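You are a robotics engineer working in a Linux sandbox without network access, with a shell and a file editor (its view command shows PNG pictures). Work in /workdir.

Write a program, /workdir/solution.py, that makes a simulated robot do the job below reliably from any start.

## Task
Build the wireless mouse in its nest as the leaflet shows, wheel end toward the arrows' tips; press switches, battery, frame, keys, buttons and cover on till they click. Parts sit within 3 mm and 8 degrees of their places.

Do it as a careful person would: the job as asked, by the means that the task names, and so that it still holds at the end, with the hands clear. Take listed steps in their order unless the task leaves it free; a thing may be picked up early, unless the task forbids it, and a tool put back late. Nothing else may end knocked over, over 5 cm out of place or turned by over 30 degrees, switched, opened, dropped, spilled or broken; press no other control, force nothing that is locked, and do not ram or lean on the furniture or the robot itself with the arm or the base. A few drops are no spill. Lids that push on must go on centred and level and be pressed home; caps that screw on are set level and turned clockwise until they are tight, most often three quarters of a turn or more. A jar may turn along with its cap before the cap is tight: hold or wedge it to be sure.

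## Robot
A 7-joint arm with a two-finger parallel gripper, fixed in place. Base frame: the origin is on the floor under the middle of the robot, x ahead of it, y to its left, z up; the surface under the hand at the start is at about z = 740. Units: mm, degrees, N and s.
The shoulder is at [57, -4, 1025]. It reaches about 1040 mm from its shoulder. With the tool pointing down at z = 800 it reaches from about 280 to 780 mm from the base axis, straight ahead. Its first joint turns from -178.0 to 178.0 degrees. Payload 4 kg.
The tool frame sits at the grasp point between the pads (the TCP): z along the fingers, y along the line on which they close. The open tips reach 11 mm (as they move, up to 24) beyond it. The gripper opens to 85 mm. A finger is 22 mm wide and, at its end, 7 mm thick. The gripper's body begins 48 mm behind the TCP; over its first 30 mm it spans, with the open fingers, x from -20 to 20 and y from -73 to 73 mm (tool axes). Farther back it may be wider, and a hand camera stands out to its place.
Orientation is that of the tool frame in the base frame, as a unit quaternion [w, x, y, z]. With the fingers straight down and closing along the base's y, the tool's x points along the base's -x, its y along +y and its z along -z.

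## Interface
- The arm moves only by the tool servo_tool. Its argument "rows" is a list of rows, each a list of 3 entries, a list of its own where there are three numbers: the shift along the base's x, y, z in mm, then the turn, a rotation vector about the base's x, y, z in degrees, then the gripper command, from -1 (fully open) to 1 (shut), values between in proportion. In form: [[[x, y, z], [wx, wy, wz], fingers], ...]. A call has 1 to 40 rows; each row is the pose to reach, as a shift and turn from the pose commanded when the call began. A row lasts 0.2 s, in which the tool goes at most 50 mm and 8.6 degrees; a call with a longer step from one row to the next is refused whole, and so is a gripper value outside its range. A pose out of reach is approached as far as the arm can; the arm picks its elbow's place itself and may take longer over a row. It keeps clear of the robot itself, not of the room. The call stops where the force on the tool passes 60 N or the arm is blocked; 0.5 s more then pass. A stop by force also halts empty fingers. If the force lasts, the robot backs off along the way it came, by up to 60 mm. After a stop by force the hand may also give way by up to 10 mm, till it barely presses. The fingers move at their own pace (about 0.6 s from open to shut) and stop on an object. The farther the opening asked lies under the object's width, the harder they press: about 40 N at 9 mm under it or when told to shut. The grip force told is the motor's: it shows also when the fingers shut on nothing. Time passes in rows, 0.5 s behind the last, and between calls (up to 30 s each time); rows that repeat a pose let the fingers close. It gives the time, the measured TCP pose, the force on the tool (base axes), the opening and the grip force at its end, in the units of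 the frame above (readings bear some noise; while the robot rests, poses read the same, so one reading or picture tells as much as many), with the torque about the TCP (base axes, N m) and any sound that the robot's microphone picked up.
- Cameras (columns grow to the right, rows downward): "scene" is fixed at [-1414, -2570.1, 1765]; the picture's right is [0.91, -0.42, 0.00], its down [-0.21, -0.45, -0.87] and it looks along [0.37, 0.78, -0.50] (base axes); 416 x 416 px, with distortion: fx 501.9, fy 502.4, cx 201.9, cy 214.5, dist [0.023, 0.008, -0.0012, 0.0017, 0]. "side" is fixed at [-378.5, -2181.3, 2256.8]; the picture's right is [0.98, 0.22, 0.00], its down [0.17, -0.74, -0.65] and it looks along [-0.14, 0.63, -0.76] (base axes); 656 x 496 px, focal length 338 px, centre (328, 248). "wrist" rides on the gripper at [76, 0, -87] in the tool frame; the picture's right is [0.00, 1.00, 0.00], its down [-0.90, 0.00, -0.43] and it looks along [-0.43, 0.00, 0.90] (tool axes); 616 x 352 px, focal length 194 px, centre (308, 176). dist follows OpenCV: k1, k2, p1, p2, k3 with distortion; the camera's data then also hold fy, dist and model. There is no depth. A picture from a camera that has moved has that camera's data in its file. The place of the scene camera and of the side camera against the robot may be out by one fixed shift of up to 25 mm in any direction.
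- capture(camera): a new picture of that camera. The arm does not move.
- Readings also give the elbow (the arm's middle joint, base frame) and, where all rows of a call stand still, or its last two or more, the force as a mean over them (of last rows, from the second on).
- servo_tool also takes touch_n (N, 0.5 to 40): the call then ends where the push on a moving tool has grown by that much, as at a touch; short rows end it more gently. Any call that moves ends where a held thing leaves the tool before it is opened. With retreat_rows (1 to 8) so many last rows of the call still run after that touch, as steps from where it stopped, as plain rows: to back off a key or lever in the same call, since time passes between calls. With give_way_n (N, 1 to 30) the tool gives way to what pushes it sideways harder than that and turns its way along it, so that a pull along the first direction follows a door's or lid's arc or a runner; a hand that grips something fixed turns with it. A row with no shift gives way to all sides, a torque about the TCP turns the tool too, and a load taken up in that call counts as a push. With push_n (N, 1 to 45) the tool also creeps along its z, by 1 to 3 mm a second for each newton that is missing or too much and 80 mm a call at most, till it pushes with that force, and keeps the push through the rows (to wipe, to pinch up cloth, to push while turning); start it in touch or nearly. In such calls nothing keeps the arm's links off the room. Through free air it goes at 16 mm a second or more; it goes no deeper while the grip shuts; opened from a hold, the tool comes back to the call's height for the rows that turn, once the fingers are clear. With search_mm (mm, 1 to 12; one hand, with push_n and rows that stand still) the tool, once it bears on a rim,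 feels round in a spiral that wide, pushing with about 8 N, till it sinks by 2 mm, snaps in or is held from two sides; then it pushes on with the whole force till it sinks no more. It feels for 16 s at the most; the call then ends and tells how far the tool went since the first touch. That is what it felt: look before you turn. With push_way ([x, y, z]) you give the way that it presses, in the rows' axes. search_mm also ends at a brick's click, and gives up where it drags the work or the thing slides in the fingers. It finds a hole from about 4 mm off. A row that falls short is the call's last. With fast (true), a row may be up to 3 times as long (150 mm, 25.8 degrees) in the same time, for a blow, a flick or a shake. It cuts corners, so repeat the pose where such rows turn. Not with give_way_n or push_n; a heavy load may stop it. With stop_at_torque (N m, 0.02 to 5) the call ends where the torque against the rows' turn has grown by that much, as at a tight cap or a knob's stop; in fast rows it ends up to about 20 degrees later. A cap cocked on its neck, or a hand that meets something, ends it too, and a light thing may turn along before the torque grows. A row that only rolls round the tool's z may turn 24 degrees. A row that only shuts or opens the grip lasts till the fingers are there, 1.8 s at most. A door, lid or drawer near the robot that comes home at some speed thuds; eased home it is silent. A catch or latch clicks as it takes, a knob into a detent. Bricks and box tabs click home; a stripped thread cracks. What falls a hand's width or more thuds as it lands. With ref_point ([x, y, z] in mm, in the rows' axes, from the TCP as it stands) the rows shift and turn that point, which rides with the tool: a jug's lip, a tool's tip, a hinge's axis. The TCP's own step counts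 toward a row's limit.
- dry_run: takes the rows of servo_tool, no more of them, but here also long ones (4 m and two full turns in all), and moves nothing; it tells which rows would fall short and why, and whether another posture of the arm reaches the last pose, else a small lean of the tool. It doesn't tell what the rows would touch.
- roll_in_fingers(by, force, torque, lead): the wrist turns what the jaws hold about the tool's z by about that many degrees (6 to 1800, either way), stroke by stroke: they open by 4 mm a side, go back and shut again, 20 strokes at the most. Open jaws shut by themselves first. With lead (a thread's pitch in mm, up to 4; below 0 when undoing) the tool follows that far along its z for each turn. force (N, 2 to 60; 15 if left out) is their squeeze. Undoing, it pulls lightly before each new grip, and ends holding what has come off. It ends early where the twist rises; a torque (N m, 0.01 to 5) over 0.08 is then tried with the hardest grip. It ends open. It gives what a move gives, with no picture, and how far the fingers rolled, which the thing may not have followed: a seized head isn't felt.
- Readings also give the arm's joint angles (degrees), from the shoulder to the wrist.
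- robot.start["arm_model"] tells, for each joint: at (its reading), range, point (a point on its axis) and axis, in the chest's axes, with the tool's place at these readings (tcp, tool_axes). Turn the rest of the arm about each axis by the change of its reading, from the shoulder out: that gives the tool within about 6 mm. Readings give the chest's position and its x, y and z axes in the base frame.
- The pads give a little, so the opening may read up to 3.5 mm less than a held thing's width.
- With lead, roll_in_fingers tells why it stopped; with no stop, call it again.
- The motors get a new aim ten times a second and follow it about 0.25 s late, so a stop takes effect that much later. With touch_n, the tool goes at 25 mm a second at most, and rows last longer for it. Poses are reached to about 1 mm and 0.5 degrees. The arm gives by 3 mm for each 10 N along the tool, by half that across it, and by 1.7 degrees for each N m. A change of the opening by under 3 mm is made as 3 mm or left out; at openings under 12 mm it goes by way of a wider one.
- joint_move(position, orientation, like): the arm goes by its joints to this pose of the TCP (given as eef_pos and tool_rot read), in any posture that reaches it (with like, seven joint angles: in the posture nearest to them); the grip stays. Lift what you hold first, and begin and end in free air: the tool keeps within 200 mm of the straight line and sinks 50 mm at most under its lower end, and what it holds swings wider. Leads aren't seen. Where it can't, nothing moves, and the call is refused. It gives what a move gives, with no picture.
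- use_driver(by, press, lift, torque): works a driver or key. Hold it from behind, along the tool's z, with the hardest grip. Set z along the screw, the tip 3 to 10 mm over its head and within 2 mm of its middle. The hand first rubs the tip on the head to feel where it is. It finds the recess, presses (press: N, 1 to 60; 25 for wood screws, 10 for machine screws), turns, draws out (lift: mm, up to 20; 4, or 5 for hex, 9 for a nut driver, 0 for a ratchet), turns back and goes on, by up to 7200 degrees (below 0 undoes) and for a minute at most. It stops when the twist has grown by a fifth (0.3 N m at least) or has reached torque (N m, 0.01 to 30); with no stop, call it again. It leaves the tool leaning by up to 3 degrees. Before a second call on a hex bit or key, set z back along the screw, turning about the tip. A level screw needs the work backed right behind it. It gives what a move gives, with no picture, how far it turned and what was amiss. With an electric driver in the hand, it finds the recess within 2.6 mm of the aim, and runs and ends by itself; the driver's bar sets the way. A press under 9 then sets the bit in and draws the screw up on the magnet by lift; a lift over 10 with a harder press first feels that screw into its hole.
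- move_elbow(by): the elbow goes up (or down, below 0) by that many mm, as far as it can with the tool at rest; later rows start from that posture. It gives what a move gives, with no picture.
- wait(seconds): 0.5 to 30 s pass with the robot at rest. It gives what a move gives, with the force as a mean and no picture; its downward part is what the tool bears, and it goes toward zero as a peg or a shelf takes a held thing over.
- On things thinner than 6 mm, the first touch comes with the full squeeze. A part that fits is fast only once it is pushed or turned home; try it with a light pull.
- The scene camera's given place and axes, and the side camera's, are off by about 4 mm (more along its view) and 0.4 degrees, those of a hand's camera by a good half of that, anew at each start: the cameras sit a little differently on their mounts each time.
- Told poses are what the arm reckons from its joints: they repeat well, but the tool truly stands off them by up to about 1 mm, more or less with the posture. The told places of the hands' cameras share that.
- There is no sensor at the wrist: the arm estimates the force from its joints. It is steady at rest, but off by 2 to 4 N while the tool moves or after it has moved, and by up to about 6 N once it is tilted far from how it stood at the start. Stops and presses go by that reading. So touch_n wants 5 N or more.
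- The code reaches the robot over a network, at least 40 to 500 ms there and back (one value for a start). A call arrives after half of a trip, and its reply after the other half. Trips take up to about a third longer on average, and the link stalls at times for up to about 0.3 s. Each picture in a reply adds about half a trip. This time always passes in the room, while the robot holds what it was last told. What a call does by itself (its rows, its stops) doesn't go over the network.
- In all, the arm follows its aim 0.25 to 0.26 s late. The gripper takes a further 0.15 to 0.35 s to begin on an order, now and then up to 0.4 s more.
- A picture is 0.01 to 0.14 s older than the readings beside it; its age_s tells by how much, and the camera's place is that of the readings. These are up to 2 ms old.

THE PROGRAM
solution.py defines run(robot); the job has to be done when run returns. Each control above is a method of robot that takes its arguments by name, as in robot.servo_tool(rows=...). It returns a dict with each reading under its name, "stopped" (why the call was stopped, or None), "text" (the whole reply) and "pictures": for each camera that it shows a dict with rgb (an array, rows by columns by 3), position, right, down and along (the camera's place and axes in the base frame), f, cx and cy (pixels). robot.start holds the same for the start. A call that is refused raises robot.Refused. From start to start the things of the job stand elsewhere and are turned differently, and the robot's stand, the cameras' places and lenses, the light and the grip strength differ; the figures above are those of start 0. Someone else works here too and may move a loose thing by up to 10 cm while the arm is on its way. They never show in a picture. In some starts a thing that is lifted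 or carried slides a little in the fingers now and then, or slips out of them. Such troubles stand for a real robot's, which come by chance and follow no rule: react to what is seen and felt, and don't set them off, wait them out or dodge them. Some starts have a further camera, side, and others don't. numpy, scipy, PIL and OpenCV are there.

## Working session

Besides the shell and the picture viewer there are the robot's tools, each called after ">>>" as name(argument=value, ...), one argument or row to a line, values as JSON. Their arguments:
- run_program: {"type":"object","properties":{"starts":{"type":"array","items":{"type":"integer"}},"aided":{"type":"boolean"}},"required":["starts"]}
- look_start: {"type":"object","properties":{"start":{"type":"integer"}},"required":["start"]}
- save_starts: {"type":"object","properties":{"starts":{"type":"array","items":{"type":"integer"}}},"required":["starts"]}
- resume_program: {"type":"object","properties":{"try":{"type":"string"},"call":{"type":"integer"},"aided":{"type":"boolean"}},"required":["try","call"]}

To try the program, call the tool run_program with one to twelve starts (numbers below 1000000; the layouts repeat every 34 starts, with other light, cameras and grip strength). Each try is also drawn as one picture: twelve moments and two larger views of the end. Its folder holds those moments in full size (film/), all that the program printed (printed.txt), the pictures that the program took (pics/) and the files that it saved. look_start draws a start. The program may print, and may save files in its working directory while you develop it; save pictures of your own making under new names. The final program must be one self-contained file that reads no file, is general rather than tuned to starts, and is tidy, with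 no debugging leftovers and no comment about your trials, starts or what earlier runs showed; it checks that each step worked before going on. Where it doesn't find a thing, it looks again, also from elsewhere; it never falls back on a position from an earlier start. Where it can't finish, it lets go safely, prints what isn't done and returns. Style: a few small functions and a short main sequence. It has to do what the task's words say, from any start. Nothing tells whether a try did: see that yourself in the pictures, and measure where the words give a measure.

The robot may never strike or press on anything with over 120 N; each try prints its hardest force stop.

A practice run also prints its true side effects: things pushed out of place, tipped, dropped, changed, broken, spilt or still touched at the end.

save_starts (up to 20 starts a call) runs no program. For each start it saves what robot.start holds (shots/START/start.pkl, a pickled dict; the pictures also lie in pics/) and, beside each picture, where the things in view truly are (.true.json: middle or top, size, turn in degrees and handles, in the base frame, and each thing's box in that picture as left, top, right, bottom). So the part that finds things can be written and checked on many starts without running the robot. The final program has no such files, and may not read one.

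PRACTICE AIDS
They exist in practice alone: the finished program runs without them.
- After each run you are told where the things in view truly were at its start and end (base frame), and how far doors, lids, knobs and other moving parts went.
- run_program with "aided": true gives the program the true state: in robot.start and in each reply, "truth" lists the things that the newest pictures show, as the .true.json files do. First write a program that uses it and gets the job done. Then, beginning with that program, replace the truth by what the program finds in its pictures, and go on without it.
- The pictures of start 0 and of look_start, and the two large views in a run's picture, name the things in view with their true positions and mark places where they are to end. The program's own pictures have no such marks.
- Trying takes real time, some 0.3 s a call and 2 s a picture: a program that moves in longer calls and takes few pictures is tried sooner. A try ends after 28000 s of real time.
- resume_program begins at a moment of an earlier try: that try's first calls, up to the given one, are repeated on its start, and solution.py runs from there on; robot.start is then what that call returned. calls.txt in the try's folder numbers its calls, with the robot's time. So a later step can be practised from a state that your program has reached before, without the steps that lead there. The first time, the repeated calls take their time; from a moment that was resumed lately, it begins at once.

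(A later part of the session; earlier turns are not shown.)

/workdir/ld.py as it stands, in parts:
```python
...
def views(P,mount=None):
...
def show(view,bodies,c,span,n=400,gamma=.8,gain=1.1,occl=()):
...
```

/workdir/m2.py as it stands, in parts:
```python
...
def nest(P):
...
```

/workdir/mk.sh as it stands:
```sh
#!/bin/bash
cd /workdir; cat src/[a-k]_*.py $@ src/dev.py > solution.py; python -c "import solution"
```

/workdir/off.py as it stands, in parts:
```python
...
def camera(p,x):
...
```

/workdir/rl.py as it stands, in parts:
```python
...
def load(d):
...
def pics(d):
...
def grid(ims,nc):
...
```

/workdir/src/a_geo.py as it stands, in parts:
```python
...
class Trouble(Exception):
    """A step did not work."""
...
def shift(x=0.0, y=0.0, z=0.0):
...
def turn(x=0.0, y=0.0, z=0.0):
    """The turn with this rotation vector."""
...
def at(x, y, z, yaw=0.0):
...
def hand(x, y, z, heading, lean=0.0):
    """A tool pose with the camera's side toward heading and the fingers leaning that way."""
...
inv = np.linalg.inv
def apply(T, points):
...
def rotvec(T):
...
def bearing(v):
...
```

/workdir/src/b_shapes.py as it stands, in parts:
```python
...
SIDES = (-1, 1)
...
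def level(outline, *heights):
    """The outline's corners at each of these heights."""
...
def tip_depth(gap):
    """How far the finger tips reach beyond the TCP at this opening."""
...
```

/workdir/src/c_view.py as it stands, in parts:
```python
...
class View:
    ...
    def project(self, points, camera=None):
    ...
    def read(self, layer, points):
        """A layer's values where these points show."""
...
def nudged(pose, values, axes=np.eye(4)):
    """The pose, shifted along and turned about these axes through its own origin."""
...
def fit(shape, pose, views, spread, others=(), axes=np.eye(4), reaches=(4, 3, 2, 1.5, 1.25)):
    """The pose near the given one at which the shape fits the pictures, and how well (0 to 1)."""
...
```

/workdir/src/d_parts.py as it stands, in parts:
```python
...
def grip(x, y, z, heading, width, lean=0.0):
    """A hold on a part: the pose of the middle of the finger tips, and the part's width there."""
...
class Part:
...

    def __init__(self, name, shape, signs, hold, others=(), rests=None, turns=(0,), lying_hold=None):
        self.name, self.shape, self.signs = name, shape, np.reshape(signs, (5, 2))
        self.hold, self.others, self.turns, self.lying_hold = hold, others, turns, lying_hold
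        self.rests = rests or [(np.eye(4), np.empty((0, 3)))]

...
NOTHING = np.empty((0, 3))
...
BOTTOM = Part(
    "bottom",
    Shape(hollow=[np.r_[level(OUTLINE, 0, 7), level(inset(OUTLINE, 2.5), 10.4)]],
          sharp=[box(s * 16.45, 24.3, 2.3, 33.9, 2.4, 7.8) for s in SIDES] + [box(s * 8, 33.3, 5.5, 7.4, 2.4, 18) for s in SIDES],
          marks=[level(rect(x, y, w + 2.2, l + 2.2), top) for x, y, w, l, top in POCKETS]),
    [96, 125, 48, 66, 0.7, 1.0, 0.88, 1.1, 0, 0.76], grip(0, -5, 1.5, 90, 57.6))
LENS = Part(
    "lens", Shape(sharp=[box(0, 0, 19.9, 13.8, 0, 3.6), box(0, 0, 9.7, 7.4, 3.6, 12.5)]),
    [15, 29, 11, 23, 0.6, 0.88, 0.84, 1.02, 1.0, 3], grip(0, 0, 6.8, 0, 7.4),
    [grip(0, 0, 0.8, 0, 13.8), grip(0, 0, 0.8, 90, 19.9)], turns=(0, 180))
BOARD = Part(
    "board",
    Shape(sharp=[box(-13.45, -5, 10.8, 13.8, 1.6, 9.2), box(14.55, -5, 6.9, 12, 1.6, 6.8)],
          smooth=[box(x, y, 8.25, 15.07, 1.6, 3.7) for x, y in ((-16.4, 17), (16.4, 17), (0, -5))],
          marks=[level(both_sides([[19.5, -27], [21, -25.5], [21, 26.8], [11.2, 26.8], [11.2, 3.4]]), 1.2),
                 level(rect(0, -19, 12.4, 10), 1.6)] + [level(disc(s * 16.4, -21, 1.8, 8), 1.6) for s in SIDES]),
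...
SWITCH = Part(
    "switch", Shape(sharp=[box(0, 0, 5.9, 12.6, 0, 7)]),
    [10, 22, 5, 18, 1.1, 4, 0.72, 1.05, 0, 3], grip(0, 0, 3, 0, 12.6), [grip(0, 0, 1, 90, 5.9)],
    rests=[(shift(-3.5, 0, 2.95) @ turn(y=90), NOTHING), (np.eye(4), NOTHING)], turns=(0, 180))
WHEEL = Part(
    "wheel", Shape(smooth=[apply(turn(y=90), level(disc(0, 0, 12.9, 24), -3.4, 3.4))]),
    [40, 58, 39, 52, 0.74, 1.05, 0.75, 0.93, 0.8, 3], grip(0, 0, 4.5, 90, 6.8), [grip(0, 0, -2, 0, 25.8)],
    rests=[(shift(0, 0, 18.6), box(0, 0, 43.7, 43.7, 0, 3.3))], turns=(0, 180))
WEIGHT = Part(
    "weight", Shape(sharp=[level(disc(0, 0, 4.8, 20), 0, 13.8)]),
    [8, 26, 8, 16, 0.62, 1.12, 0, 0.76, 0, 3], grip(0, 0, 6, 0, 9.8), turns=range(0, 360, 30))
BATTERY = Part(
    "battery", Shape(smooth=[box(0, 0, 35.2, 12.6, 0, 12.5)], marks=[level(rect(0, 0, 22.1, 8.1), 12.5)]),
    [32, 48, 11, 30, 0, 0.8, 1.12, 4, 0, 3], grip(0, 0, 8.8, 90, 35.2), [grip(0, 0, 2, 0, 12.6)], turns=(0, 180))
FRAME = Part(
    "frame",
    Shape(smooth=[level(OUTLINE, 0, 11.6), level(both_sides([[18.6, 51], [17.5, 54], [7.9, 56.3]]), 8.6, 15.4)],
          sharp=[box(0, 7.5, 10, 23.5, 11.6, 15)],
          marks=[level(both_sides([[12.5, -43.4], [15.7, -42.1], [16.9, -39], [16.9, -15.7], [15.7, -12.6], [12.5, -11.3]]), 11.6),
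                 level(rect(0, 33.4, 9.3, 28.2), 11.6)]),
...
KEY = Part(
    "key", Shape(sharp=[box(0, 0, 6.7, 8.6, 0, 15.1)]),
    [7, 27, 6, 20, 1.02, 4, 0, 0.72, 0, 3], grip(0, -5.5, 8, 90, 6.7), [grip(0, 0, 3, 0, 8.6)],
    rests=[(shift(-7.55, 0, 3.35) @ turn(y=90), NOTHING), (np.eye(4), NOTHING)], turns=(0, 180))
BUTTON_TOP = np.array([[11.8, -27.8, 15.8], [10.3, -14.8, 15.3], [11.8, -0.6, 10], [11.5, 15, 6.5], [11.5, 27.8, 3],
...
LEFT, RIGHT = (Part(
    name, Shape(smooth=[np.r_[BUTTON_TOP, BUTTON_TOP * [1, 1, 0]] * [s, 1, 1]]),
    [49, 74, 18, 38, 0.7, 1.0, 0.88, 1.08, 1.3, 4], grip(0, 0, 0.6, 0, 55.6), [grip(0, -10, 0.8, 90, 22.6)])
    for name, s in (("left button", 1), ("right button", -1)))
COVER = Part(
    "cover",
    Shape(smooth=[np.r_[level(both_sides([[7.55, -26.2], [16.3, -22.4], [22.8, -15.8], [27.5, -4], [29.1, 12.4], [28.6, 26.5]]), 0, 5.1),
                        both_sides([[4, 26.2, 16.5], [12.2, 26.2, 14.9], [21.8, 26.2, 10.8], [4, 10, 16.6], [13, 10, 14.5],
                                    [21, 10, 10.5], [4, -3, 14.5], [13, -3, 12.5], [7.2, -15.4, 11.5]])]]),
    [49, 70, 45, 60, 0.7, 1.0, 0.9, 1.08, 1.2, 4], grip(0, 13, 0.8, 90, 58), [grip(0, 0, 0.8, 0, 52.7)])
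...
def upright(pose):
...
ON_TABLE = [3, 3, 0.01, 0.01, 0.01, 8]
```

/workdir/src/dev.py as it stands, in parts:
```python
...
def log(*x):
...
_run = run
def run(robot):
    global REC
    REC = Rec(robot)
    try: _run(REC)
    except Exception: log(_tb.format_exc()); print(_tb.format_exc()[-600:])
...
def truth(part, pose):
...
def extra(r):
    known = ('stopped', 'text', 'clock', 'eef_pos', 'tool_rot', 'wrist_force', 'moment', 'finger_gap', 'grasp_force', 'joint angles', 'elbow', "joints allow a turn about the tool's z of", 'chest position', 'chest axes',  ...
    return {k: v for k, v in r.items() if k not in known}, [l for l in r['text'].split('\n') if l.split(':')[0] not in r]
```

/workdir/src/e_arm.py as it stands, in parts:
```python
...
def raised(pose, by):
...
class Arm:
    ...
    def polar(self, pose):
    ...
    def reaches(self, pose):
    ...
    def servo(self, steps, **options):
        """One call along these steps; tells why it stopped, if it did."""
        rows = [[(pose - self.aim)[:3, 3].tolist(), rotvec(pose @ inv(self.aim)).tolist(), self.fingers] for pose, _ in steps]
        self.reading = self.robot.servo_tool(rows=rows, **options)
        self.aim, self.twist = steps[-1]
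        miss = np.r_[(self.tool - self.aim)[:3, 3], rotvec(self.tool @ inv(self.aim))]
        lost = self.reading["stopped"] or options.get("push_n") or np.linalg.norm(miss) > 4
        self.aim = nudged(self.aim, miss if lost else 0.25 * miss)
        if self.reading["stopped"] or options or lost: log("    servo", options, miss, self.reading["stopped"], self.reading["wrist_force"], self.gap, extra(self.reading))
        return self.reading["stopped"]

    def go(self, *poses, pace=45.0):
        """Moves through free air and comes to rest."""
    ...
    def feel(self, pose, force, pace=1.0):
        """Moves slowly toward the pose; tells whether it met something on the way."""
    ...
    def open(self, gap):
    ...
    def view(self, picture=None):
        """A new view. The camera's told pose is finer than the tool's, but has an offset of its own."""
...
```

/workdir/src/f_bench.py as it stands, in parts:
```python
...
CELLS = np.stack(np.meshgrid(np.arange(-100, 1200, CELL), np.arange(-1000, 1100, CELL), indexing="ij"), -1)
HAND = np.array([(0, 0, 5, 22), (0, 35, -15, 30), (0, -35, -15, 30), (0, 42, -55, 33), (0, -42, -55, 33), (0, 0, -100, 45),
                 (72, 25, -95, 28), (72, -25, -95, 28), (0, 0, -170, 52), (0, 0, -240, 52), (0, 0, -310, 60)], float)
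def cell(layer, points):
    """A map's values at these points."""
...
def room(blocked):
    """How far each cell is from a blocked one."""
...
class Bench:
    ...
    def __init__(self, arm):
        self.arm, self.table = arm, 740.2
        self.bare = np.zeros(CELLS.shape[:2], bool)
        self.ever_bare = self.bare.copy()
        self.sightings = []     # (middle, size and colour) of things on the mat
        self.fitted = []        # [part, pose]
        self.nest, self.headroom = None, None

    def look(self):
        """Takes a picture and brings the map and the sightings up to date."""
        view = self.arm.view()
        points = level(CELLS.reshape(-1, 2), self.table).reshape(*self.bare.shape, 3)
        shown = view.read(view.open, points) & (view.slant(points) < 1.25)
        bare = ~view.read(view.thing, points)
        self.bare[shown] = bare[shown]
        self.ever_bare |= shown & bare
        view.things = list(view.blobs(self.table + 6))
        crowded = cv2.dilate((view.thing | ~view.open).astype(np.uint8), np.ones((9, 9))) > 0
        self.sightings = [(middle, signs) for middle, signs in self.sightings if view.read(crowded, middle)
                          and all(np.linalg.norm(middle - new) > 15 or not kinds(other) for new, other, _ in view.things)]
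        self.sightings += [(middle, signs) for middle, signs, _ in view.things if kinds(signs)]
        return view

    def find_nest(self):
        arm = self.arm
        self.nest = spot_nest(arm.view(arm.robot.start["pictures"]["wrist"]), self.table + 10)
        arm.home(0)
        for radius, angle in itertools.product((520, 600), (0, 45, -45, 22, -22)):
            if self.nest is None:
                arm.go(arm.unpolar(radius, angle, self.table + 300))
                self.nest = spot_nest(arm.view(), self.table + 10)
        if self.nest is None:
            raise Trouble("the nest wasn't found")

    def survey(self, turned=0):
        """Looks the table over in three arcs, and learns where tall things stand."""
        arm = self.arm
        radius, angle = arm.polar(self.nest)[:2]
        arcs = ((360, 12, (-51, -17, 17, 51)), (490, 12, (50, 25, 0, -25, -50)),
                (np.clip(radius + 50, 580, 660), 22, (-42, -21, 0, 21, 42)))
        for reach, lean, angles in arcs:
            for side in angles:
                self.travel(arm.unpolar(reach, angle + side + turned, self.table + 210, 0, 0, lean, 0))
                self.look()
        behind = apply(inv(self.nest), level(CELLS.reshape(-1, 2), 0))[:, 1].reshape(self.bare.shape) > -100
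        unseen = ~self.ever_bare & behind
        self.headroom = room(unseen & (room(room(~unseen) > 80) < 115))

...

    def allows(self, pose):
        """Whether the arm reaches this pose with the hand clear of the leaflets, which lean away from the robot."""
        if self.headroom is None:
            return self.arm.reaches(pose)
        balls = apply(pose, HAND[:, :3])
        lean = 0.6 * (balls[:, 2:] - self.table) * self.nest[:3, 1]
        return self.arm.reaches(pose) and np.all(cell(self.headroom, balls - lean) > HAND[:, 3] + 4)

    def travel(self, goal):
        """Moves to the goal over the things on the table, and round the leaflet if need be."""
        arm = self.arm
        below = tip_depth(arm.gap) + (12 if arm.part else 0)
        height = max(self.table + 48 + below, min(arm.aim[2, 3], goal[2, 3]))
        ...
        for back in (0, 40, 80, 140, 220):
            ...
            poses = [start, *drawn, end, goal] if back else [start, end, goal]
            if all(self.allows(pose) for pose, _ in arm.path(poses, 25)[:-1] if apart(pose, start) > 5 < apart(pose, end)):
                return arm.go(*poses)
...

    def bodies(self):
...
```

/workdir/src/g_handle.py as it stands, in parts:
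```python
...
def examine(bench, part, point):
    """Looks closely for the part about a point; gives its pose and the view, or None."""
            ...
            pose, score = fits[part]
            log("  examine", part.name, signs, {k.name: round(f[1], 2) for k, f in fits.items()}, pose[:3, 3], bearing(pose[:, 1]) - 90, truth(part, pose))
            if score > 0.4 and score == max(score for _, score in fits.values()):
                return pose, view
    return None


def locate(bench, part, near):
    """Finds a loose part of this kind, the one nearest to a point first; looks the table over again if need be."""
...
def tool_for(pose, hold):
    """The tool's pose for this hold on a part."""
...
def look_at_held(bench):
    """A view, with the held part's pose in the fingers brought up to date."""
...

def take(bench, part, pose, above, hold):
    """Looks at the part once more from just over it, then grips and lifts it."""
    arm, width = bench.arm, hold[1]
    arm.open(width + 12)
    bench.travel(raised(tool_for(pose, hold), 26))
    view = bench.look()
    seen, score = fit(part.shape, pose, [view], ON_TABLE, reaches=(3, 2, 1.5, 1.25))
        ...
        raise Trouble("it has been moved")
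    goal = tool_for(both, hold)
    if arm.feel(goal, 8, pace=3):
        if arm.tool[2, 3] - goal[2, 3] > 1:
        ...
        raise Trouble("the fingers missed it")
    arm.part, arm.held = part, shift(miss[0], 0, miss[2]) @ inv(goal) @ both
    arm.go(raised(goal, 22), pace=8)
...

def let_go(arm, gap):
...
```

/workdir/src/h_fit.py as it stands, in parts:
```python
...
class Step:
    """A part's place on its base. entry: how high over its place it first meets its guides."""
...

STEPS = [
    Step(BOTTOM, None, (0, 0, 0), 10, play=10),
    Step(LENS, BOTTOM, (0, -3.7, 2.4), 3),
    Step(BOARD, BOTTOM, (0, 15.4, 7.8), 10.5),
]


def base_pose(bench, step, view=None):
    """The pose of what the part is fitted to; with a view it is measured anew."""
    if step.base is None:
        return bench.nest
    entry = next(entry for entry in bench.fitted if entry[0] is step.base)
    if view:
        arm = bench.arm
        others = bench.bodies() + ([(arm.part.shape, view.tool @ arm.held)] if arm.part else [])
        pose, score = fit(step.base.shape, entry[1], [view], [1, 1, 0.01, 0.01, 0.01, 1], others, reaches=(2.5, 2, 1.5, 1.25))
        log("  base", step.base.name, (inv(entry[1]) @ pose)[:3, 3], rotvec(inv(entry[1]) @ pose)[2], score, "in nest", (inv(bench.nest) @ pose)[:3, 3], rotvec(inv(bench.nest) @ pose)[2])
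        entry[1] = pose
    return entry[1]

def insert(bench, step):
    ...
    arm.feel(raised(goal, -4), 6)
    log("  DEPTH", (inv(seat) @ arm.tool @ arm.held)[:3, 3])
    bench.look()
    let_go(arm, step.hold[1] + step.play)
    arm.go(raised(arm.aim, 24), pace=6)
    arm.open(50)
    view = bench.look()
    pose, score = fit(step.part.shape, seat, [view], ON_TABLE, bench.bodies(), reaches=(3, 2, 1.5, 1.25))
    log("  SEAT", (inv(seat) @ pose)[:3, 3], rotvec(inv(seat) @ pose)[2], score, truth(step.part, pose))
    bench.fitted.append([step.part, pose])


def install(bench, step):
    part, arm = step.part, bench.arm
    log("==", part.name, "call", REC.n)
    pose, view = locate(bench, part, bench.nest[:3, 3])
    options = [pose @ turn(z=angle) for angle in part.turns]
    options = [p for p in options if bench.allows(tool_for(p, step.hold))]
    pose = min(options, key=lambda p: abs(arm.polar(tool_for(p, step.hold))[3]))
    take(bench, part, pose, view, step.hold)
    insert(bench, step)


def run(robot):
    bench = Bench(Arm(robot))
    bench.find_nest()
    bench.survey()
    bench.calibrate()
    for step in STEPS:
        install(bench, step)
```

```bash
cd /workdir; for d in $(ls -d runs/013*); do cat $d/out.txt | sed 's/np.float64//g'; done
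```

```text
calib [-1.59  6.29 -0.05  0.   -0.    0.01 -1.29 -0.05 -4.14 -0.05  0.5  -0.2 ] 0.86 [568.32 399.16 750.15]
  examine key [17.97 11.93  1.32  0.49  1.01] {'key': (0.76)} [653.35 228.9  743.5 ] -29.36 T[-0.1  0.2  0.5] y-165 t90 z[740.0, 747.0]
  examine key [18.09 11.96  1.32  0.5   1.  ] {'key': (0.83)} [706.92 255.58 743.5 ] -120.71 T[0.1 0.1 0.5] y5 t90 z[740.0, 747.0]
  examine switch [15.54 10.44  1.95  0.86  0.64] {'switch': (0.77)} [335.91 565.46 743.1 ] -13.73 T[-0.7 -0.4  0.1] y10 t90 z[740.0, 746.0]
  examine switch [15.34 10.06  1.99  0.86  0.64] {'switch': (0.78)} [375.33 540.99 743.1 ] -76.99 T[ 0.1 -0.4  0.1] y164 t90 z[740.0, 746.0]
  examine switch [15.31 10.21  1.99  0.85  0.59] {'switch': (0.78)} [246.48 623.9  743.1 ] -125.16 T[-0.5 -1.   0.1] y-171 t90 z[740.0, 746.0]
calib [-0.43 -1.3   0.04  0.    0.    0.07 -0.82 -1.53 -0.22 -0.21 -0.02  0.03] 0.84 [533.91  29.84 750.24]
  examine switch [15.05  9.95  2.22  0.86  0.65] {'switch': (0.77)} [416.31 193.39 743.19] -100.1 T[-0.3 -1.1  0.2] y-175 t90 z[740.0, 746.0]
  examine key [17.54 11.39  1.43  0.48  1.08] {'key': (0.7)} [ 457.75 -179.6   743.59] 56.3 T[-0.1 -0.3  0.6] y-163 t90 z[740.0, 747.0]
  examine key [17.49 11.51  1.33  0.55  1.08] {'key': (0.68)} [ 702.71 -254.32  743.59] -227.3 T[-0.4 -0.8  0.6] y179 t90 z[740.0, 747.0]
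  examine switch [14.85  9.74  2.01  0.88  0.65] {'switch': (0.73)} [636.39 123.52 743.19] 27.1 T[-0.5  0.1  0.2] y-4 t90 z[740.0, 746.0]
  examine switch [14.8  10.06  1.95  0.88  0.71] {'switch': (0.71)} [655.11 171.35 743.19] -72.21 T[0.2 0.  0.2] y-126 t90 z[740.0, 746.0]
calib [-4.26 -7.52 -0.02  0.   -0.   -0.1   1.17 -4.17  6.38 -0.2  -0.08  0.12] 0.82 [533.88 363.16 750.18]
  examine switch [14.46  9.32  2.23  0.86  0.57] {'switch': (0.77)} [378.41 356.66 743.13] -181.04 T[ 0.9 -0.3  0.1] y-154 t90 z[740.0, 746.0]
  examine key [17.11 11.37  1.31  0.56  1.12] {'key': (0.78)} [816.52 293.15 743.53] -147.1 T[ 1.2 -0.9  0.5] y41 t90 z[740.0, 747.0]
  examine key [17.29 11.16  1.37  0.49  0.99] {'key': (0.64)} [709.62 205.61 743.53] -76.99 T[ 0.3 -0.7  0.5] y3 t90 z[740.0, 747.0]
  examine switch [14.49  9.4   2.17  0.85  0.53] {'switch': (0.7)} [595.96 467.28 743.13] -17.41 T[ 0.3 -0.8  0.1] y-159 t90 z[740.0, 746.0]
  examine switch [14.47  9.38  2.15  0.86  0.57] {'switch': (0.78)} [334.7  679.39 743.13] 45.18 T[ 1.2 -0.1  0.1] y3 t90 z[740.0, 746.0]
```

```bash
cd /workdir; cat > c2.py <<'E'
from ld import *
ims=[]
for d in ('013_start7','013_start12','013_start15'):
    P=pics(d); out=pickle.load(open(f'runs/{d}/tops.pkl','rb'))
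    V=dict(zip([p['call'] for p in P],views(P,out[0][5])))
    seen=set()
    for name,pose,n0,n,k,m in out:
        part=SWITCH if name=='switch' else KEY
        c=apply(pose,[0,0,part.shape.corners[:,2].max()/2])
        if n0 not in seen:
            seen.add(n0); 
            while len(ims)%3: ims.append(np.zeros((130,130,3),np.uint8))
            ims.append(show(V[n0],[],c,26,130))
        ims.append(show(V[n],[],c,26,130))
cv2.imwrite('v/a.png',grid(ims,9))
E
python c2.py
```

```text
(no output)
```

View /workdir/v/a.png

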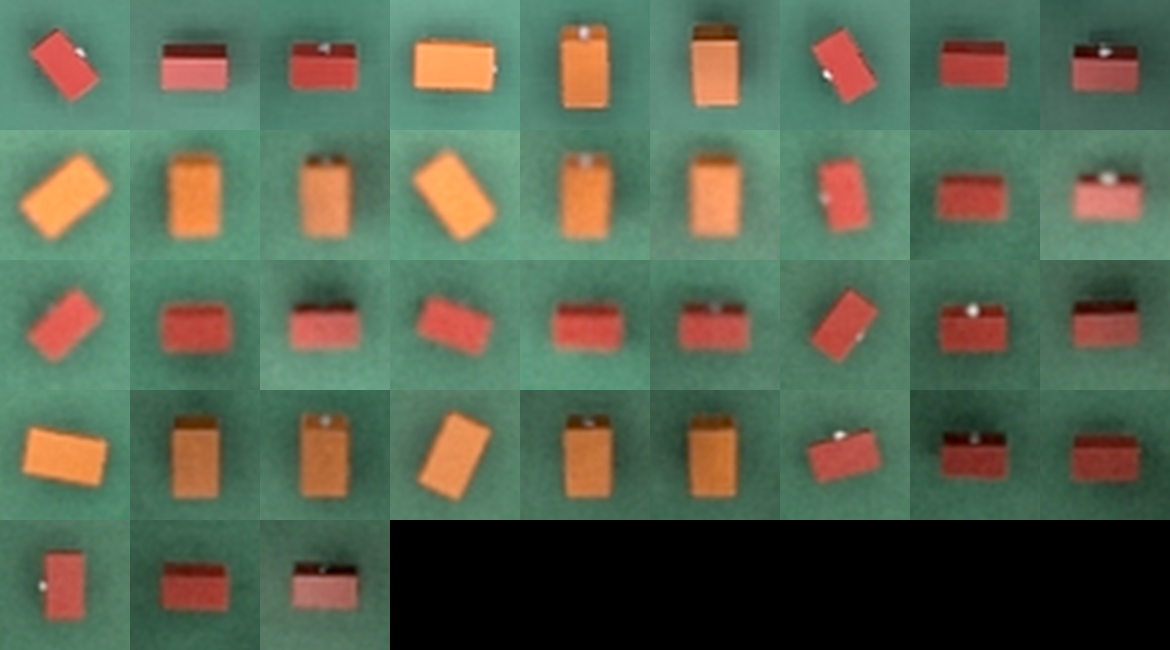

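```bash
cd /workdir; cat > c3.py <<'E'
from ld import *
def spot(view,part,pose):
    top=part.shape.corners[:,2].max()
    pts=np.array([[(x,y,top+0.2) for y in (-2.7,0,2.7)] for x in (-1,-0.5,0,0.5,1)])
    v=cv2.remap(view.colour.astype(np.float32),view.project(apply(pose,pts)).astype(np.float32),None,cv2.INTER_LINEAR)
    b=v[...,1:].mean(-1)
    return (b[:,1]-np.maximum(b[:,0],b[:,2])).mean(), (b[:,1]/((b[:,0]+b[:,2])/2)).mean()
for d in ('013_start7','013_start12','013_start15'):
    P=pics(d); out=pickle.load(open(f'runs/{d}/tops.pkl','rb'))
    V=dict(zip([p['call'] for p in P],views(P,out[0][5])))
    for name,pose,n0,n,k,m in out:
        part=SWITCH if name=='switch' else KEY
        top=part.shape.corners[:,2].max()
        p=pose if k==0 else pose@shift(z=top)@turn(x=180)
        q,s=fit(part.shape,p,[V[n]],ON_TABLE,reaches=(3,2,1.5,1.25))
        print(d,name,k,np.round(spot(V[n],part,q),2),np.round(spot(V[n0],part,p),2),(q-p)[:3,3],round(s,2), V[n].camera[2,3].round())
E
python c3.py
```

```text
013_start7 switch 0 [0.   1.03] [-0.03  0.97] [ 0.34 -0.17 -0.  ] 0.96 870.0
013_start7 switch 180 [0.4  2.71] [0.46 1.79] [-0.22  0.21 -0.  ] 0.96 870.0
013_start7 key 0 [0.53 2.16] [0.15 1.23] [-0.22  0.43 -0.  ] 0.84 870.0
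013_start7 key 180 [-0.   1.1] [-0.04  0.98] [ 0.13 -0.   -0.  ] 0.84 869.0
013_start7 switch 0 [0.01 1.13] [-0.11  0.86] [ 0.41  0.02 -0.  ] 0.88 870.0
013_start7 switch 180 [1.01 6.26] [0.49 1.95] [ 0.53 -0.29 -0.  ] 0.89 869.0
013_start12 key 0 [-0.04  0.9 ] [-0.03  0.97] [ 0.15 -0.32  0.  ] 0.82 881.0
013_start12 key 180 [0.11 1.43] [0.03 1.05] [-0.09  0.21 -0.  ] 0.83 881.0
013_start12 key 0 [0.26 1.64] [-0.02  0.98] [ 0.03  0.12 -0.  ] 0.9 881.0
013_start12 key 180 [-0.05  0.88] [-0.06  0.95] [ 0.32  0.31 -0.  ] 0.81 881.0
013_start12 switch 0 [-0.01  1.  ] [-0.    1.01] [0.01 0.42 0.  ] 0.8 880.0
013_start12 switch 180 [0.64 2.92] [0.23 1.41] [ 0.11  0.51 -0.  ] 0.73 881.0
013_start12 switch 0 [-0.02  0.97] [-0.03  0.98] [-0.42  0.11  0.  ] 0.84 880.0
013_start12 switch 180 [0.04 1.21] [0.07 1.16] [-0.07  0.28  0.  ] 0.83 881.0
013_start12 switch 0 [-0.02  1.02] [-0.02  0.98] [-0.1   0.24  0.  ] 0.86 881.0
013_start12 switch 180 [0.25 1.96] [0.04 1.08] [-0.02  0.19  0.  ] 0.86 881.0
013_start15 switch 0 [1.15 4.97] [0.27 1.36] [ 0.47  0.34 -0.  ] 0.8 877.0
013_start15 switch 180 [0.01 1.19] [-0.    0.99] [ 0.43  0.42 -0.  ] 0.84 876.0
013_start15 key 0 [-0.01  0.99] [-0.06  0.95] [ 0.03 -0.28 -0.  ] 0.97 877.0
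013_start15 key 180 [0.39 1.98] [-0.02  0.97] [ 0.16 -0.01 -0.  ] 0.88 877.0
013_start15 key 0 [0.28 2.41] [-0.01  0.99] [ 0.51  0.32 -0.  ] 0.94 876.0
013_start15 key 180 [-0.01  0.99] [-0.05  0.93] [ 0.07  0.38 -0.  ] 0.83 876.0
013_start15 switch 0 [0.43 4.92] [0.73 2.44] [-0.07  0.03  0.  ] 0.86 877.0
013_start15 switch 180 [-0.01  0.98] [-0.03  0.97] [0.34 0.16 0.  ] 0.91 877.0
013_start15 switch 0 [-0.01  1.01] [0.   1.02] [0.02 0.07 0.  ] 0.94 877.0
013_start15 switch 180 [0.14 1.97] [0.39 1.65] [-0.2   0.05 -0.  ] 0.81 877.0
```

```bash
cd /workdir; cat > c4.py <<'E'
import json,glob,numpy as np
names=['mouse bottom','sensor lens','mouse board','micro switch','scroll wheel','brass weight','battery pack','mouse frame','speed key','left mouse button','right mouse button','palm cover']
for s in range(34):
    T={}
    for f in glob.glob(f'shots/{s}/pics/*.true.json'):
        for t in json.load(open(f))['things']: T[(t['name'],tuple(t['centre']))]=t
    far=[]
    for (n,c),t in T.items():
        r=np.hypot(c[0]-60,c[1])
        if n in names and r>715: far.append('%s r%d d%d'%(n.split()[-1],r,(t['yaw']-np.degrees(np.arctan2(c[1],c[0]-60))+90)%180-90))
    print(s,sum(n in names for n,c in T),'W' if any(n=='scroll wheel' for n,c in T) else '-',far)
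E
python c4.py
```

```text
0 11 - ['pack r753 d16']
1 10 W []
2 13 - ['weight r756 d62', 'key r726 d-72']
3 13 - ['pack r804 d-83', 'button r882 d13']
4 9 W ['lens r730 d34']
5 15 W []
6 10 W []
7 10 - ['button r752 d18']
8 7 - ['board r715 d50', 'pack r724 d-45', 'frame r771 d22']
9 16 W []
10 9 W []
11 11 W ['button r750 d-60']
12 10 - ['board r726 d50', 'cover r762 d-13']
13 9 W []
14 10 - []
15 14 - []
16 13 W []
17 12 W []
18 11 - ['weight r767 d-10', 'frame r741 d-82', 'key r815 d-57', 'cover r734 d-59']
19 16 W ['board r762 d80', 'switch r724 d53']
20 12 W []
21 16 W ['button r748 d82']
22 9 - ['switch r774 d54', 'pack r745 d61']
23 7 W ['bottom r792 d24']
24 12 W []
25 14 W ['lens r734 d58', 'switch r823 d44', 'button r739 d-70']
26 12 W ['lens r887 d47', 'wheel r763 d-2', 'switch r848 d37']
27 10 - ['bottom r740 d-61', 'button r721 d-32']
28 8 W ['lens r835 d88']
29 9 W ['button r808 d-32']
30 12 W ['board r728 d61']
31 10 W ['button r869 d47']
32 12 W []
33 13 W ['pack r789 d-54']
```

```bash
cd /workdir; python - <<'E'
def sub(f,a,b):
    s=open(f).read(); assert a in s,(f,a); open(f,'w').write(s.replace(a,b))
sub('src/d_parts.py','''    def __init__(self, name, shape, signs, hold, others=(), rests=None, turns=(0,), lying_hold=None):
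        self.name, self.shape, self.signs = name, shape, np.reshape(signs, (5, 2))
        self.hold, self.others, self.turns, self.lying_hold = hold, others, turns, lying_hold
''','''    def __init__(self, name, shape, signs, hold, others=(), rests=None, turns=(0,), tipping=None):
        self.name, self.shape, self.signs = name, shape, np.reshape(signs, (5, 2))
        self.hold, self.others, self.turns, self.tipping = hold, others, turns, tipping
        self.size = np.ptp(shape.corners, axis=0)
        self.middle = shape.corners.min(0) + self.size / 2
''')
sub('src/d_parts.py','''    rests=[(shift(-3.5, 0, 2.95) @ turn(y=90), NOTHING), (np.eye(4), NOTHING)], turns=(0, 180))''','''    rests=[(shift(-3.5, 0, 2.95) @ turn(y=90), NOTHING), (np.eye(4), NOTHING)], turns=(0, 180), tipping=(0, 1.8))''')
sub('src/d_parts.py','''    rests=[(shift(-7.55, 0, 3.35) @ turn(y=90), NOTHING), (np.eye(4), NOTHING)], turns=(0, 180))''','''    rests=[(shift(-7.55, 0, 3.35) @ turn(y=90), NOTHING), (np.eye(4), NOTHING)], turns=(0, 180), tipping=(-12, 3))''')
sub('src/d_parts.py','grip(0, 0, 6, 0, 9.8), turns','grip(3, 0, 8.7, 0, 9.8), [grip(0, 0, 4, 0, 9.8)], turns')
sub('src/f_bench.py','''    def travel(self, goal):''','''    def crowding(self, pose, gap):
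        """How far the low parts of the hand, in this pose, would reach over things on the table."""
        tip, half = tip_depth(gap), gap / 2
        fingers = [(x, s * (half + out), tip - back, 5) for x in (-7, 0, 7) for s in SIDES
                   for out, back in ((3.5, 3), (10, 13), (10, 25))]
        balls = np.r_[fingers, HAND[3:]]
        middles = apply(pose, balls[:, :3])
        low = middles[:, 2] - balls[:, 3] < self.table + 22
        return np.maximum(balls[:, 3] - cell(self.elbow_room, middles), 0)[low].sum()

    def travel(self, goal):''')
sub('src/f_bench.py','''        self.ever_bare |= shown & bare
''','''        self.ever_bare |= shown & bare
''')
sub('src/f_bench.py','''    def find_nest(self):''','''    def plan_around(self, view, outline):
        """Works out how much room there is at each cell, once the thing with this outline is taken away."""
        own = cv2.dilate(cv2.fillConvexPoly(np.zeros(view.open.shape, np.uint8), outline.astype(np.int32), 1), np.ones((5, 5)))
        self.elbow_room = room(~self.bare & (view.read(own, self.points()) == 0))

    def points(self):
        return np.dstack([CELLS, np.full(self.bare.shape, self.table)])

    def find_nest(self):''')
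sub('src/f_bench.py','''        view = self.arm.view()
        points = level(CELLS.reshape(-1, 2), self.table).reshape(*self.bare.shape, 3)
''','''        view, points = self.arm.view(), self.points()
''')
sub('src/f_bench.py','''apply(inv(self.nest), level(CELLS.reshape(-1, 2), 0))[:, 1].reshape(self.bare.shape) > -100''','''apply(inv(self.nest), self.points())[..., 1] > -100''')
sub('src/f_bench.py','self.nest, self.headroom = None, None','self.nest = self.headroom = self.elbow_room = None')
sub('src/g_handle.py','''                return pose, view
''','''                bench.plan_around(view, outline)
                return pose, view
''')
sub('src/g_handle.py','''def take(bench, part, pose, above, hold):
    """Looks at the part once more from just over it, then grips and lifts it."""
    arm, width = bench.arm, hold[1]
    arm.open(width + 12)
    bench.travel(raised(tool_for(pose, hold), 26))
''','''def opening(part, hold, skew):
    """How wide the fingers open for a hold that they come to askew."""
    return min(85, hold[1] + 12 + min(24, part.size.max()) * np.sin(np.radians(abs(skew))))


def askew(pose, hold, skew):
    return nudged(tool_for(pose, hold), [0, 0, 0, 0, 0, 0]) if not skew else (
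        shift(*(pose @ hold[0])[:3, 3]) @ turn(z=skew) @ shift(*-(pose @ hold[0])[:3, 3]) @ tool_for(pose, hold))


def take(bench, part, pose, above, hold, skew=0):
    """Looks at the part once more from just over it, then grips and lifts it."""
    arm, width = bench.arm, hold[1]
    arm.open(opening(part, hold, skew))
    bench.travel(raised(askew(pose, hold, skew), 26))
''')
sub('src/g_handle.py','''    goal = tool_for(both, hold)
''','''    goal = askew(both, hold, skew)
''')
sub('src/g_handle.py','''shift(miss[0], 0, miss[2]) @ inv(goal) @ both''','''shift(miss[0], 0, miss[2]) @ inv(tool_for(both, hold)) @ both''')
s=open('src/g_handle.py').read()
s+='''

# ---------------------------------------------------------------- standing parts up, and fetching them into reach

def white_spot(view, part, pose):
    """How much the middle of the part's top stands out white."""
    points = np.array([[(x, y, part.size[2] + 0.2) for y in (-2.7, 0, 2.7)] for x in np.linspace(-1, 1, 5)])
    if (view.camera - pose)[:3, 3] @ pose[:3, 2] < 0:
        return 0
    pale = cv2.remap(view.colour[..., 1:].mean(2), view.project(apply(pose, points)).astype(np.float32), None, cv2.INTER_LINEAR)
    return np.mean(pale[:, 1] - pale[:, ::2].max(1))


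def right_way_round(bench, part, pose, view):
    """Tells a switch's or a key's top, which has a white spot, from its foot."""
    ends = [pose, pose @ shift(z=part.size[2]) @ turn(y=180)]
    white = np.array([white_spot(view, part, end) for end in ends])
    log("  white", white)
    if abs(pose[2, 2]) > 0.95:
        return ends[int(white[0] < 0.15)]
    for k in np.argsort(-white):
        tool = hand(*apply(pose, part.middle)[:2], bench.table + 50, bearing(ends[k][:3, 2]))
        if white.max() < 0.15 and bench.allows(tool):
            bench.travel(tool)
            view = bench.look()
            white[k] = white_spot(view, part, fit(part.shape, ends[k], [view], ON_TABLE, reaches=(3, 2, 1.5, 1.25))[0])
            log("  white", white)
    return ends[white.argmax()]


def tipping_holds(part, pose, table):
    """Holds with the pads' corners by which a part is tipped over, top end first: (hold, lean for setting it down)."""
    lean, inside = part.tipping
    for way in [pose[:3, 2]] if abs(pose[2, 2]) < 0.5 else [pose[:3, 0], -pose[:3, 0]]:
        depth = np.abs(way @ pose[:3, :3]) @ part.size
        corner = apply(pose, part.middle) + (inside - depth / 2) * way
        tips = hand(*corner[:2], table + 0.7 + 21.4 * np.sin(np.radians(-lean)), bearing(way), lean) @ shift(x=10.7)
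        yield (inv(pose) @ tips, part.size[1]), 68


def leaning_holds(part, pose, table):
    """Holds for moving a part on the table, with the fingers leaning more and more: (hold, that lean)."""
    if abs(pose[2, 2]) < 0.5:
        flat = at(*apply(pose, part.middle)[:2], table + 0.8, bearing(pose[:3, 2]))
        level_holds = [(flat @ turn(z=angle) @ turn(x=180), width) for angle, width in ((0, part.size[1]), (90, part.size[2]))]
    else:
        level_holds = [(pose @ turn(z=angle) @ tips, width) for tips, width in [part.hold, *part.others] for angle in part.turns]
    for (tips, width), flip, lean in itertools.product(level_holds, (0, 180), range(0, 61, 10)):
        leaned = tips @ turn(z=flip) @ shift(x=-10.7 * (1 - lean / 40)) @ turn(y=lean) @ shift(x=10.7)
        yield (inv(pose) @ leaned, width), lean


def best_hold(bench, part, pose, holds, skews):
    """The easiest of these holds that the arm can take: (hold, lean, skew), or None."""
    options = [(abs(skew) + abs(lean) / 3 + bench.crowding(tool, opening(part, hold, skew))
                + abs(bench.arm.polar(tool)[3]) / 30, hold, lean, skew)
               for (hold, lean), skew in itertools.product(holds, skews)
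               for tool in [askew(pose, hold, skew)] if bench.allows(tool) and bench.allows(raised(tool, 45))]
    if options: log("  best", [np.round(v, 1) for v in min(options, key=lambda option: option[0]) if np.isscalar(v)])
    return min(options, key=lambda option: option[0])[1:] if options else None


def set_down(bench, lean):
    """Puts the held part on a free spot, with the fingers leaning that much; tells its pose as it was let go."""
    arm, part, gap = bench.arm, bench.arm.part, bench.arm.gap
    spots = bench.points()[::4, ::4][bench.elbow_room[::4, ::4] > part.size.max() / 2 + 26]
    radii = np.linalg.norm(spots[:, :2] - arm.shoulder[:2], axis=1)
    spots = spots[(radii > 340) & (radii < 670)]
    spots = spots[np.argsort(np.linalg.norm(spots - (arm.aim + bench.nest)[:3, 3] / 2, axis=1))]
    for twists in ((0, 25, -25), (55, -55, 85, -85)):
        for spot, twist in itertools.product(spots, twists):
            heading = bearing(spot - arm.shoulder) + twist
            tool = hand(0, 0, 0, heading, lean)
            corners = apply(tool @ arm.held, part.shape.corners)
            tool = shift(*spot - np.r_[corners.mean(0)[:2], corners[:, 2].min()]) @ tool
            if (bench.allows(tool) and bench.crowding(tool, gap + 12) == 0
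                    and cell(bench.headroom, spot) > 130):
                log("  spot", spot, twist, lean)
                bench.travel(raised(tool, 30))
                look_at_held(bench)
                arm.go(raised(tool, 6), pace=8)
                arm.feel(raised(tool, -3), 5)
                pose = arm.tool @ arm.held
                let_go(arm, gap + 12)
                arm.go(raised(arm.aim, 30), pace=8)
                return pose
    raise Trouble("there is no free spot to put it")


def make_ready(bench, part, hold):
    """Finds the part, and stands it up or fetches it till it can be taken by this hold: (pose, view)."""
    near, fresh = bench.nest[:3, 3], False
    for _ in range(5):
        pose, view = (fresh and examine(bench, part, near)) or locate(bench, part, near)
        if part.tipping:
            pose = right_way_round(bench, part, pose, view)
        if upright(pose):
            turned = [((turn(z=angle) @ hold[0], hold[1]), angle) for angle in part.turns]
            options = [(bench.crowding(tool, hold[1] + 12) + abs(bench.arm.polar(tool)[3]) / 30, angle)
                       for angle in part.turns for tool in [tool_for(pose @ turn(z=angle), hold)]
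                       if bench.allows(tool) and bench.allows(raised(tool, 45))]
            log("  options", np.round(options, 1).tolist()[:3])
            if options:
                return pose @ turn(z=min(options)[1]), view
        best = None if upright(pose) else best_hold(bench, part, pose, tipping_holds(part, pose, bench.table), [0])
        best = best or best_hold(bench, part, pose, leaning_holds(part, pose, bench.table), (0, 12, -12, 24, -24))
        if not best:
            raise Trouble("it is out of reach")
        take(bench, part, pose, view, best[0], best[2])
        near, fresh = apply(set_down(bench, best[1]), part.middle), True
    raise Trouble("it couldn't be brought into a position to take it")
'''
open('src/g_handle.py','w').write(s)
s=open('src/h_fit.py').read()
a=s.index('STEPS = ['); b=s.index('def base_pose')
s=s[:a]+'''STEPS = [
    Step(BOTTOM, None, (0, 0, 0), 10, play=10),
    Step(LENS, BOTTOM, (0, -3.7, 2.4), 3),
    Step(BOARD, BOTTOM, (0, 15.4, 7.8), 10.5),
    Step(SWITCH, BOARD, (0, -5, 1.6), 3, hold=grip(3, 0, 4.3, 0, 12.6), press=hand(4.5, 0, 7, 0), play=3),
    Step(SWITCH, BOARD, (-16.4, 17, 1.6), 3, press=hand(-6.5, 0, 7, 0), play=3),
    Step(SWITCH, BOARD, (16.4, 17, 1.6), 3, press=hand(6.5, 0, 7, 0), play=3),
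    Step(WHEEL, BOTTOM, (0, 33.3, 16.5), 14),
    *(Step(WEIGHT, BOTTOM, (x, -37.1, 2.4), 5) for x in (-14, 0, 14)),
    Step(BATTERY, BOTTOM, (0, -21.5, 2.4), 12, press=hand(0, 2, 12.5, 90)),
    Step(FRAME, BOTTOM, (0, 0, 7), 23, press=hand(0, 5, 15, 90), play=10),
    *(Step(KEY, FRAME, (0, y, 11.6), 4, press=hand(0, -5, 15.1, 90)) for y in (13.3, 2)),
    Step(LEFT, FRAME, (-17.1, 23.7, 11.6), 10, press=hand(-2, 8, 7, 0)),
    Step(RIGHT, FRAME, (17.1, 23.7, 11.6), 10, press=hand(2, 8, 7, 0)),
    Step(COVER, FRAME, (0, -30.6, 11.6), 10, press=hand(0, 5, 16, 0), play=10),
]


'''+s[b:]
a=s.index('    log("  DEPTH"'); b=s.index('def run(')
s=s[:a]+'''    log("  DEPTH", (inv(seat) @ arm.tool @ arm.held)[:3, 3])
    bench.look()
    if step.press is not None and step.part not in (LEFT, RIGHT):
        arm.feel(raised(arm.aim, -16), 32)
        log("  DEPTH pushed", (inv(seat) @ arm.tool @ arm.held)[:3, 3])
        bench.look()
    let_go(arm, step.hold[1] + step.play)
    arm.go(raised(arm.aim, 24), pace=6)
    arm.open(50)
    view = bench.look()
    pose, score = fit(step.part.shape, seat, [view], [3, 3, 0.01, 0.01, 0.01, 8], bench.bodies(), reaches=(3, 2, 1.5, 1.25))
    log("  SEAT", (inv(seat) @ pose)[:3, 3], rotvec(inv(seat) @ pose)[2], score, truth(step.part, pose))
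    if step.press is not None:
        arm.open(0)
        tool = seat @ step.press @ shift(z=-tip_depth(0))
        arm.go(raised(tool, 25), raised(tool, 7))
        arm.feel(raised(tool, -6), 6)
        log("  TOP", (arm.tool - tool)[:3, 3])
        arm.feel(raised(arm.aim, -16), 32)
        log("  TOP pushed", (arm.tool - tool)[:3, 3])
        arm.go(raised(tool, 25), pace=8)
        arm.open(50)
        view = bench.look()
        pose, score = fit(step.part.shape, seat, [view], [3, 3, 0.01, 0.01, 0.01, 8], bench.bodies(), reaches=(3, 2, 1.5, 1.25))
        log("  SEAT", (inv(seat) @ pose)[:3, 3], rotvec(inv(seat) @ pose)[2], score, truth(step.part, pose))
    bench.fitted.append([step.part, pose])


def install(bench, step):
    log("==", step.part.name, "call", REC.n)
    pose, view = make_ready(bench, step.part, step.hold)
    take(bench, step.part, pose, view, step.hold)
    insert(bench, step)


'''+s[b:]
open('src/h_fit.py','w').write(s)
sub('src/e_arm.py','''log("    servo", options, miss, self.reading["stopped"], self.reading["wrist_force"], self.gap, extra(self.reading))''','''log("    servo", list(options.values()), miss, (self.reading["stopped"] or "")[:45], self.reading["wrist_force"], self.gap, extra(self.reading))''')
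sub('src/dev.py',"return {k: v for k, v in r.items() if k not in known}, [l for l in r['text'].split('\\n') if l.split(':')[0] not in r]","return [(k, v) for k, v in r.items() if k not in known and not k.startswith(('stopped in', 'mean force'))] + [l for l in r['text'].split('\\n') if l.split(':')[0] not in r]")
sub('src/g_handle.py','round(f[1], 2) for','float(round(f[1], 2)) for')
E
./mk.sh
```

```text
(no output)
```

>>> run_program(
  starts=[5],
  aided=true,
)

```text
start 5: the program ran to its end; ended at 191 s after 111 calls; force stops 0; side effects: mouse switch2 is still touched; picture: runs/014_start5/film.png
truly, at the start (base frame, mm): mouse bottom middle [400.0, -112.0, 749.0], turned 117.0 degrees; mouse board middle [467.0, 130.0, 757.0], turned -83.0 degrees; scroll wheel middle [603.0, 294.0, 758.0], turned -25.0 degrees; brass weight middle [530.0, 111.0, 747.0], turned -101.0 degrees; brass weight middle [614.0, -159.0, 747.0], turned 99.0 degrees; brass weight middle [538.0, -251.0, 747.0], turned -130.0 degrees; micro switch middle [404.0, 232.0, 743.0], turned -62.0 degrees; micro switch middle [505.0, -81.0, 743.0], turned 71.0 degrees; battery pack middle [524.0, -303.0, 746.0], turned 108.0 degrees; mouse frame middle [628.0, -74.0, 748.0], turned -91.0 degrees; speed key middle [393.0, 9.0, 743.0], turned -106.0 degrees; speed key middle [528.0, -176.0, 743.0], turned -104.0 degrees; left mouse button middle [434.0, -349.0, 748.0], turned 81.0 degrees; right mouse button middle [634.0, -264.0, 748.0], turned -146.0 degrees; palm cover middle [294.0, -221.0, 748.0], turned -48.0 degrees; trackball board middle [544.0, -385.0, 757.0], turned -90.0 degrees
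truly, at the end (base frame, mm): mouse bottom middle [534.0, 30.0, 759.0], turned -91.0 degrees; sensor lens middle [531.0, 30.0, 759.0], turned -92.0 degrees; mouse board middle [550.0, 30.0, 763.0], turned -90.0 degrees; brass weight middle [614.0, -159.0, 747.0], turned 99.0 degrees; micro switch middle [505.0, -81.0, 765.0], turned -21.0 degrees; mouse frame middle [628.0, -74.0, 748.0], turned -91.0 degrees; speed key middle [393.0, 9.0, 743.0], turned -106.0 degrees; left mouse button middle [434.0, -349.0, 748.0], turned 81.0 degrees; right mouse button middle [634.0, -264.0, 748.0], turned -146.0 degrees; palm cover middle [294.0, -221.0, 748.0], turned -48.0 degrees; board rest middle [459.0, 129.0, 746.0], turned -83.0 degrees; mouse leaflet middle [819.0, -5.0, 873.0], turned -95.0 degrees; board rest middle [544.0, -385.0, 746.0], turned -90.0 degrees; red ball middle [649.0, -385.0, 765.0], turned -90.0 degrees; ball stand middle [649.0, -385.0, 744.0], turned -90.0 degrees; roller holder middle [569.0, -490.0, 748.0], turned -90.0 degrees
bench, step)
    ~~~~~~~^^^^^^^^^^^^^
  File "solution.py", line 983, in install
    pose, view = make_ready(bench, step.part, step.hold)
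                 ~~~~~~~~~~^^^^^^^^^^^^^^^^^^^^^^^^^^^^^
  File "solution.py", line 899, in make_ready
    near, fresh = apply(set_down(bench, best[1]), part.middle), True
                        ~~~~~~~~^^^^^^^^^^^^^^^^
  File "solution.py", line 868, in set_down
    bench.travel(raised(tool, 30))
    ~~~~~~~~~~~~^^^^^^^^^^^^^^^^^^
  File "solution.py", line 673, in travel
    raise Trouble("there is no clear way")
<run_path>.Trouble: there is no clear way
```

```bash
cd /workdir; cat $(ls -d runs/* | tail -1)/out.txt | awk '/== switch/{p=1} p' | cut -c1-220
```

```text
== switch call 102
  examine switch [14.48  9.25  2.05  0.86  0.56] {'switch': 0.8} [506.39 -78.1  743.48] -121.54 T[-0.4 -0.1  0.5] y167 t90 z[740.0, 746.0]
  white [0.   0.36]
  best [np.float64(24.9), np.int64(68), np.int64(0)]
  hover [0.49 0.44 0.  ] 0.22 0.93 both [ 0.17  0.06 -0.49] 0.64 0.8
    servo [8] [ 0.08 -0.22 -0.23  0.16 -0.04 -0.28]  [0.4, 1.4, 0.1] 25.3 []
  grip 12.8 12.6 [ 0.1  -0.27 -0.03] 25.8 [0.0, 1.3, 0.1]
  held [0.13 0.   0.  ] [-0.   -0.    0.07] 1.0 12.8 z 765.0 T[-0.6 -0.6  0. ] y-98 t90 z[762.0, 768.0]
  spot [ 540.   -136.    740.53] -25 68
Traceback (most recent call last):
  File "solution.py", line 1020, in run
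    try: _run(REC)
         ~~~~^^^^^
  File "solution.py", line 994, in run
    install(bench, step)
    ~~~~~~~^^^^^^^^^^^^^
  File "solution.py", line 983, in install
    pose, view = make_ready(bench, step.part, step.hold)
                 ~~~~~~~~~~^^^^^^^^^^^^^^^^^^^^^^^^^^^^^
  File "solution.py", line 899, in make_ready
    near, fresh = apply(set_down(bench, best[1]), part.middle), True
                        ~~~~~~~~^^^^^^^^^^^^^^^^
  File "solution.py", line 868, in set_down
    bench.travel(raised(tool, 30))
    ~~~~~~~~~~~~^^^^^^^^^^^^^^^^^^
  File "solution.py", line 673, in travel
    raise Trouble("there is no clear way")
<run_path>.Trouble: there is no clear way
```

```bash
cd /workdir; cat > ed.py <<'E'
def sub(f,a,b):
    f='/workdir/src/'+f; s=open(f).read(); assert s.count(a)==1,(f,s.count(a),a); open(f,'w').write(s.replace(a,b))
def between(f,a,b,new):
    f='/workdir/src/'+f; s=open(f).read(); i=s.index(a); j=s.index(b,i) if b else len(s); open(f,'w').write(s[:i]+new+s[j:])
E
cat > o.sh <<'E'
#!/bin/bash
# o.sh [from-pattern] : the last run's log
cd /workdir; cat $(ls -d runs/* | tail -1)/out.txt | awk "/${1:-.}/{p=1} p" | sed 's/np.float64//g; s/np.int64//g; s/stopped in row/row/; s/: the force on the tool chang[a-z ]*/ touch/' | cut -c1-220
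E
chmod +x o.sh; python - <<'E'
from ed import *
between('f_bench.py','    def allows(self, pose):','    def crowding','''    def clear(self, pose):
        """Whether the hand, in this pose, is clear of the leaflets, which lean away from the robot."""
        balls = apply(pose, HAND[:, :3])
        lean = 0.6 * (balls[:, 2:] - self.table) * self.nest[:3, 1]
        return self.headroom is None or np.all(cell(self.headroom, balls - lean) > HAND[:, 3] + 4)

    def allows(self, pose):
        """Whether the hand can come down to this pose."""
        return all(self.arm.reaches(p) and self.clear(p) for p in (pose, raised(pose, 40)))

''')
sub('f_bench.py','all(self.allows(pose) for pose, _ in arm.path','all(self.clear(pose) for pose, _ in arm.path')
sub('g_handle.py','if bench.allows(tool) and bench.allows(raised(tool, 45))]\n    if options: log','if bench.allows(tool)]\n    if options: log')
sub('g_handle.py','if bench.allows(tool) and bench.allows(raised(tool, 45))]','if bench.allows(tool)]')
between('g_handle.py','def askew(','def take(','''def askew(pose, hold, skew):
    """The tool's pose for this hold, turned about the upright through the finger tips."""
    return nudged(pose @ hold[0], [0, 0, 0, 0, 0, skew]) @ shift(z=-tip_depth(hold[1]))


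''')
E
./mk.sh
```

```text
(no output)
```

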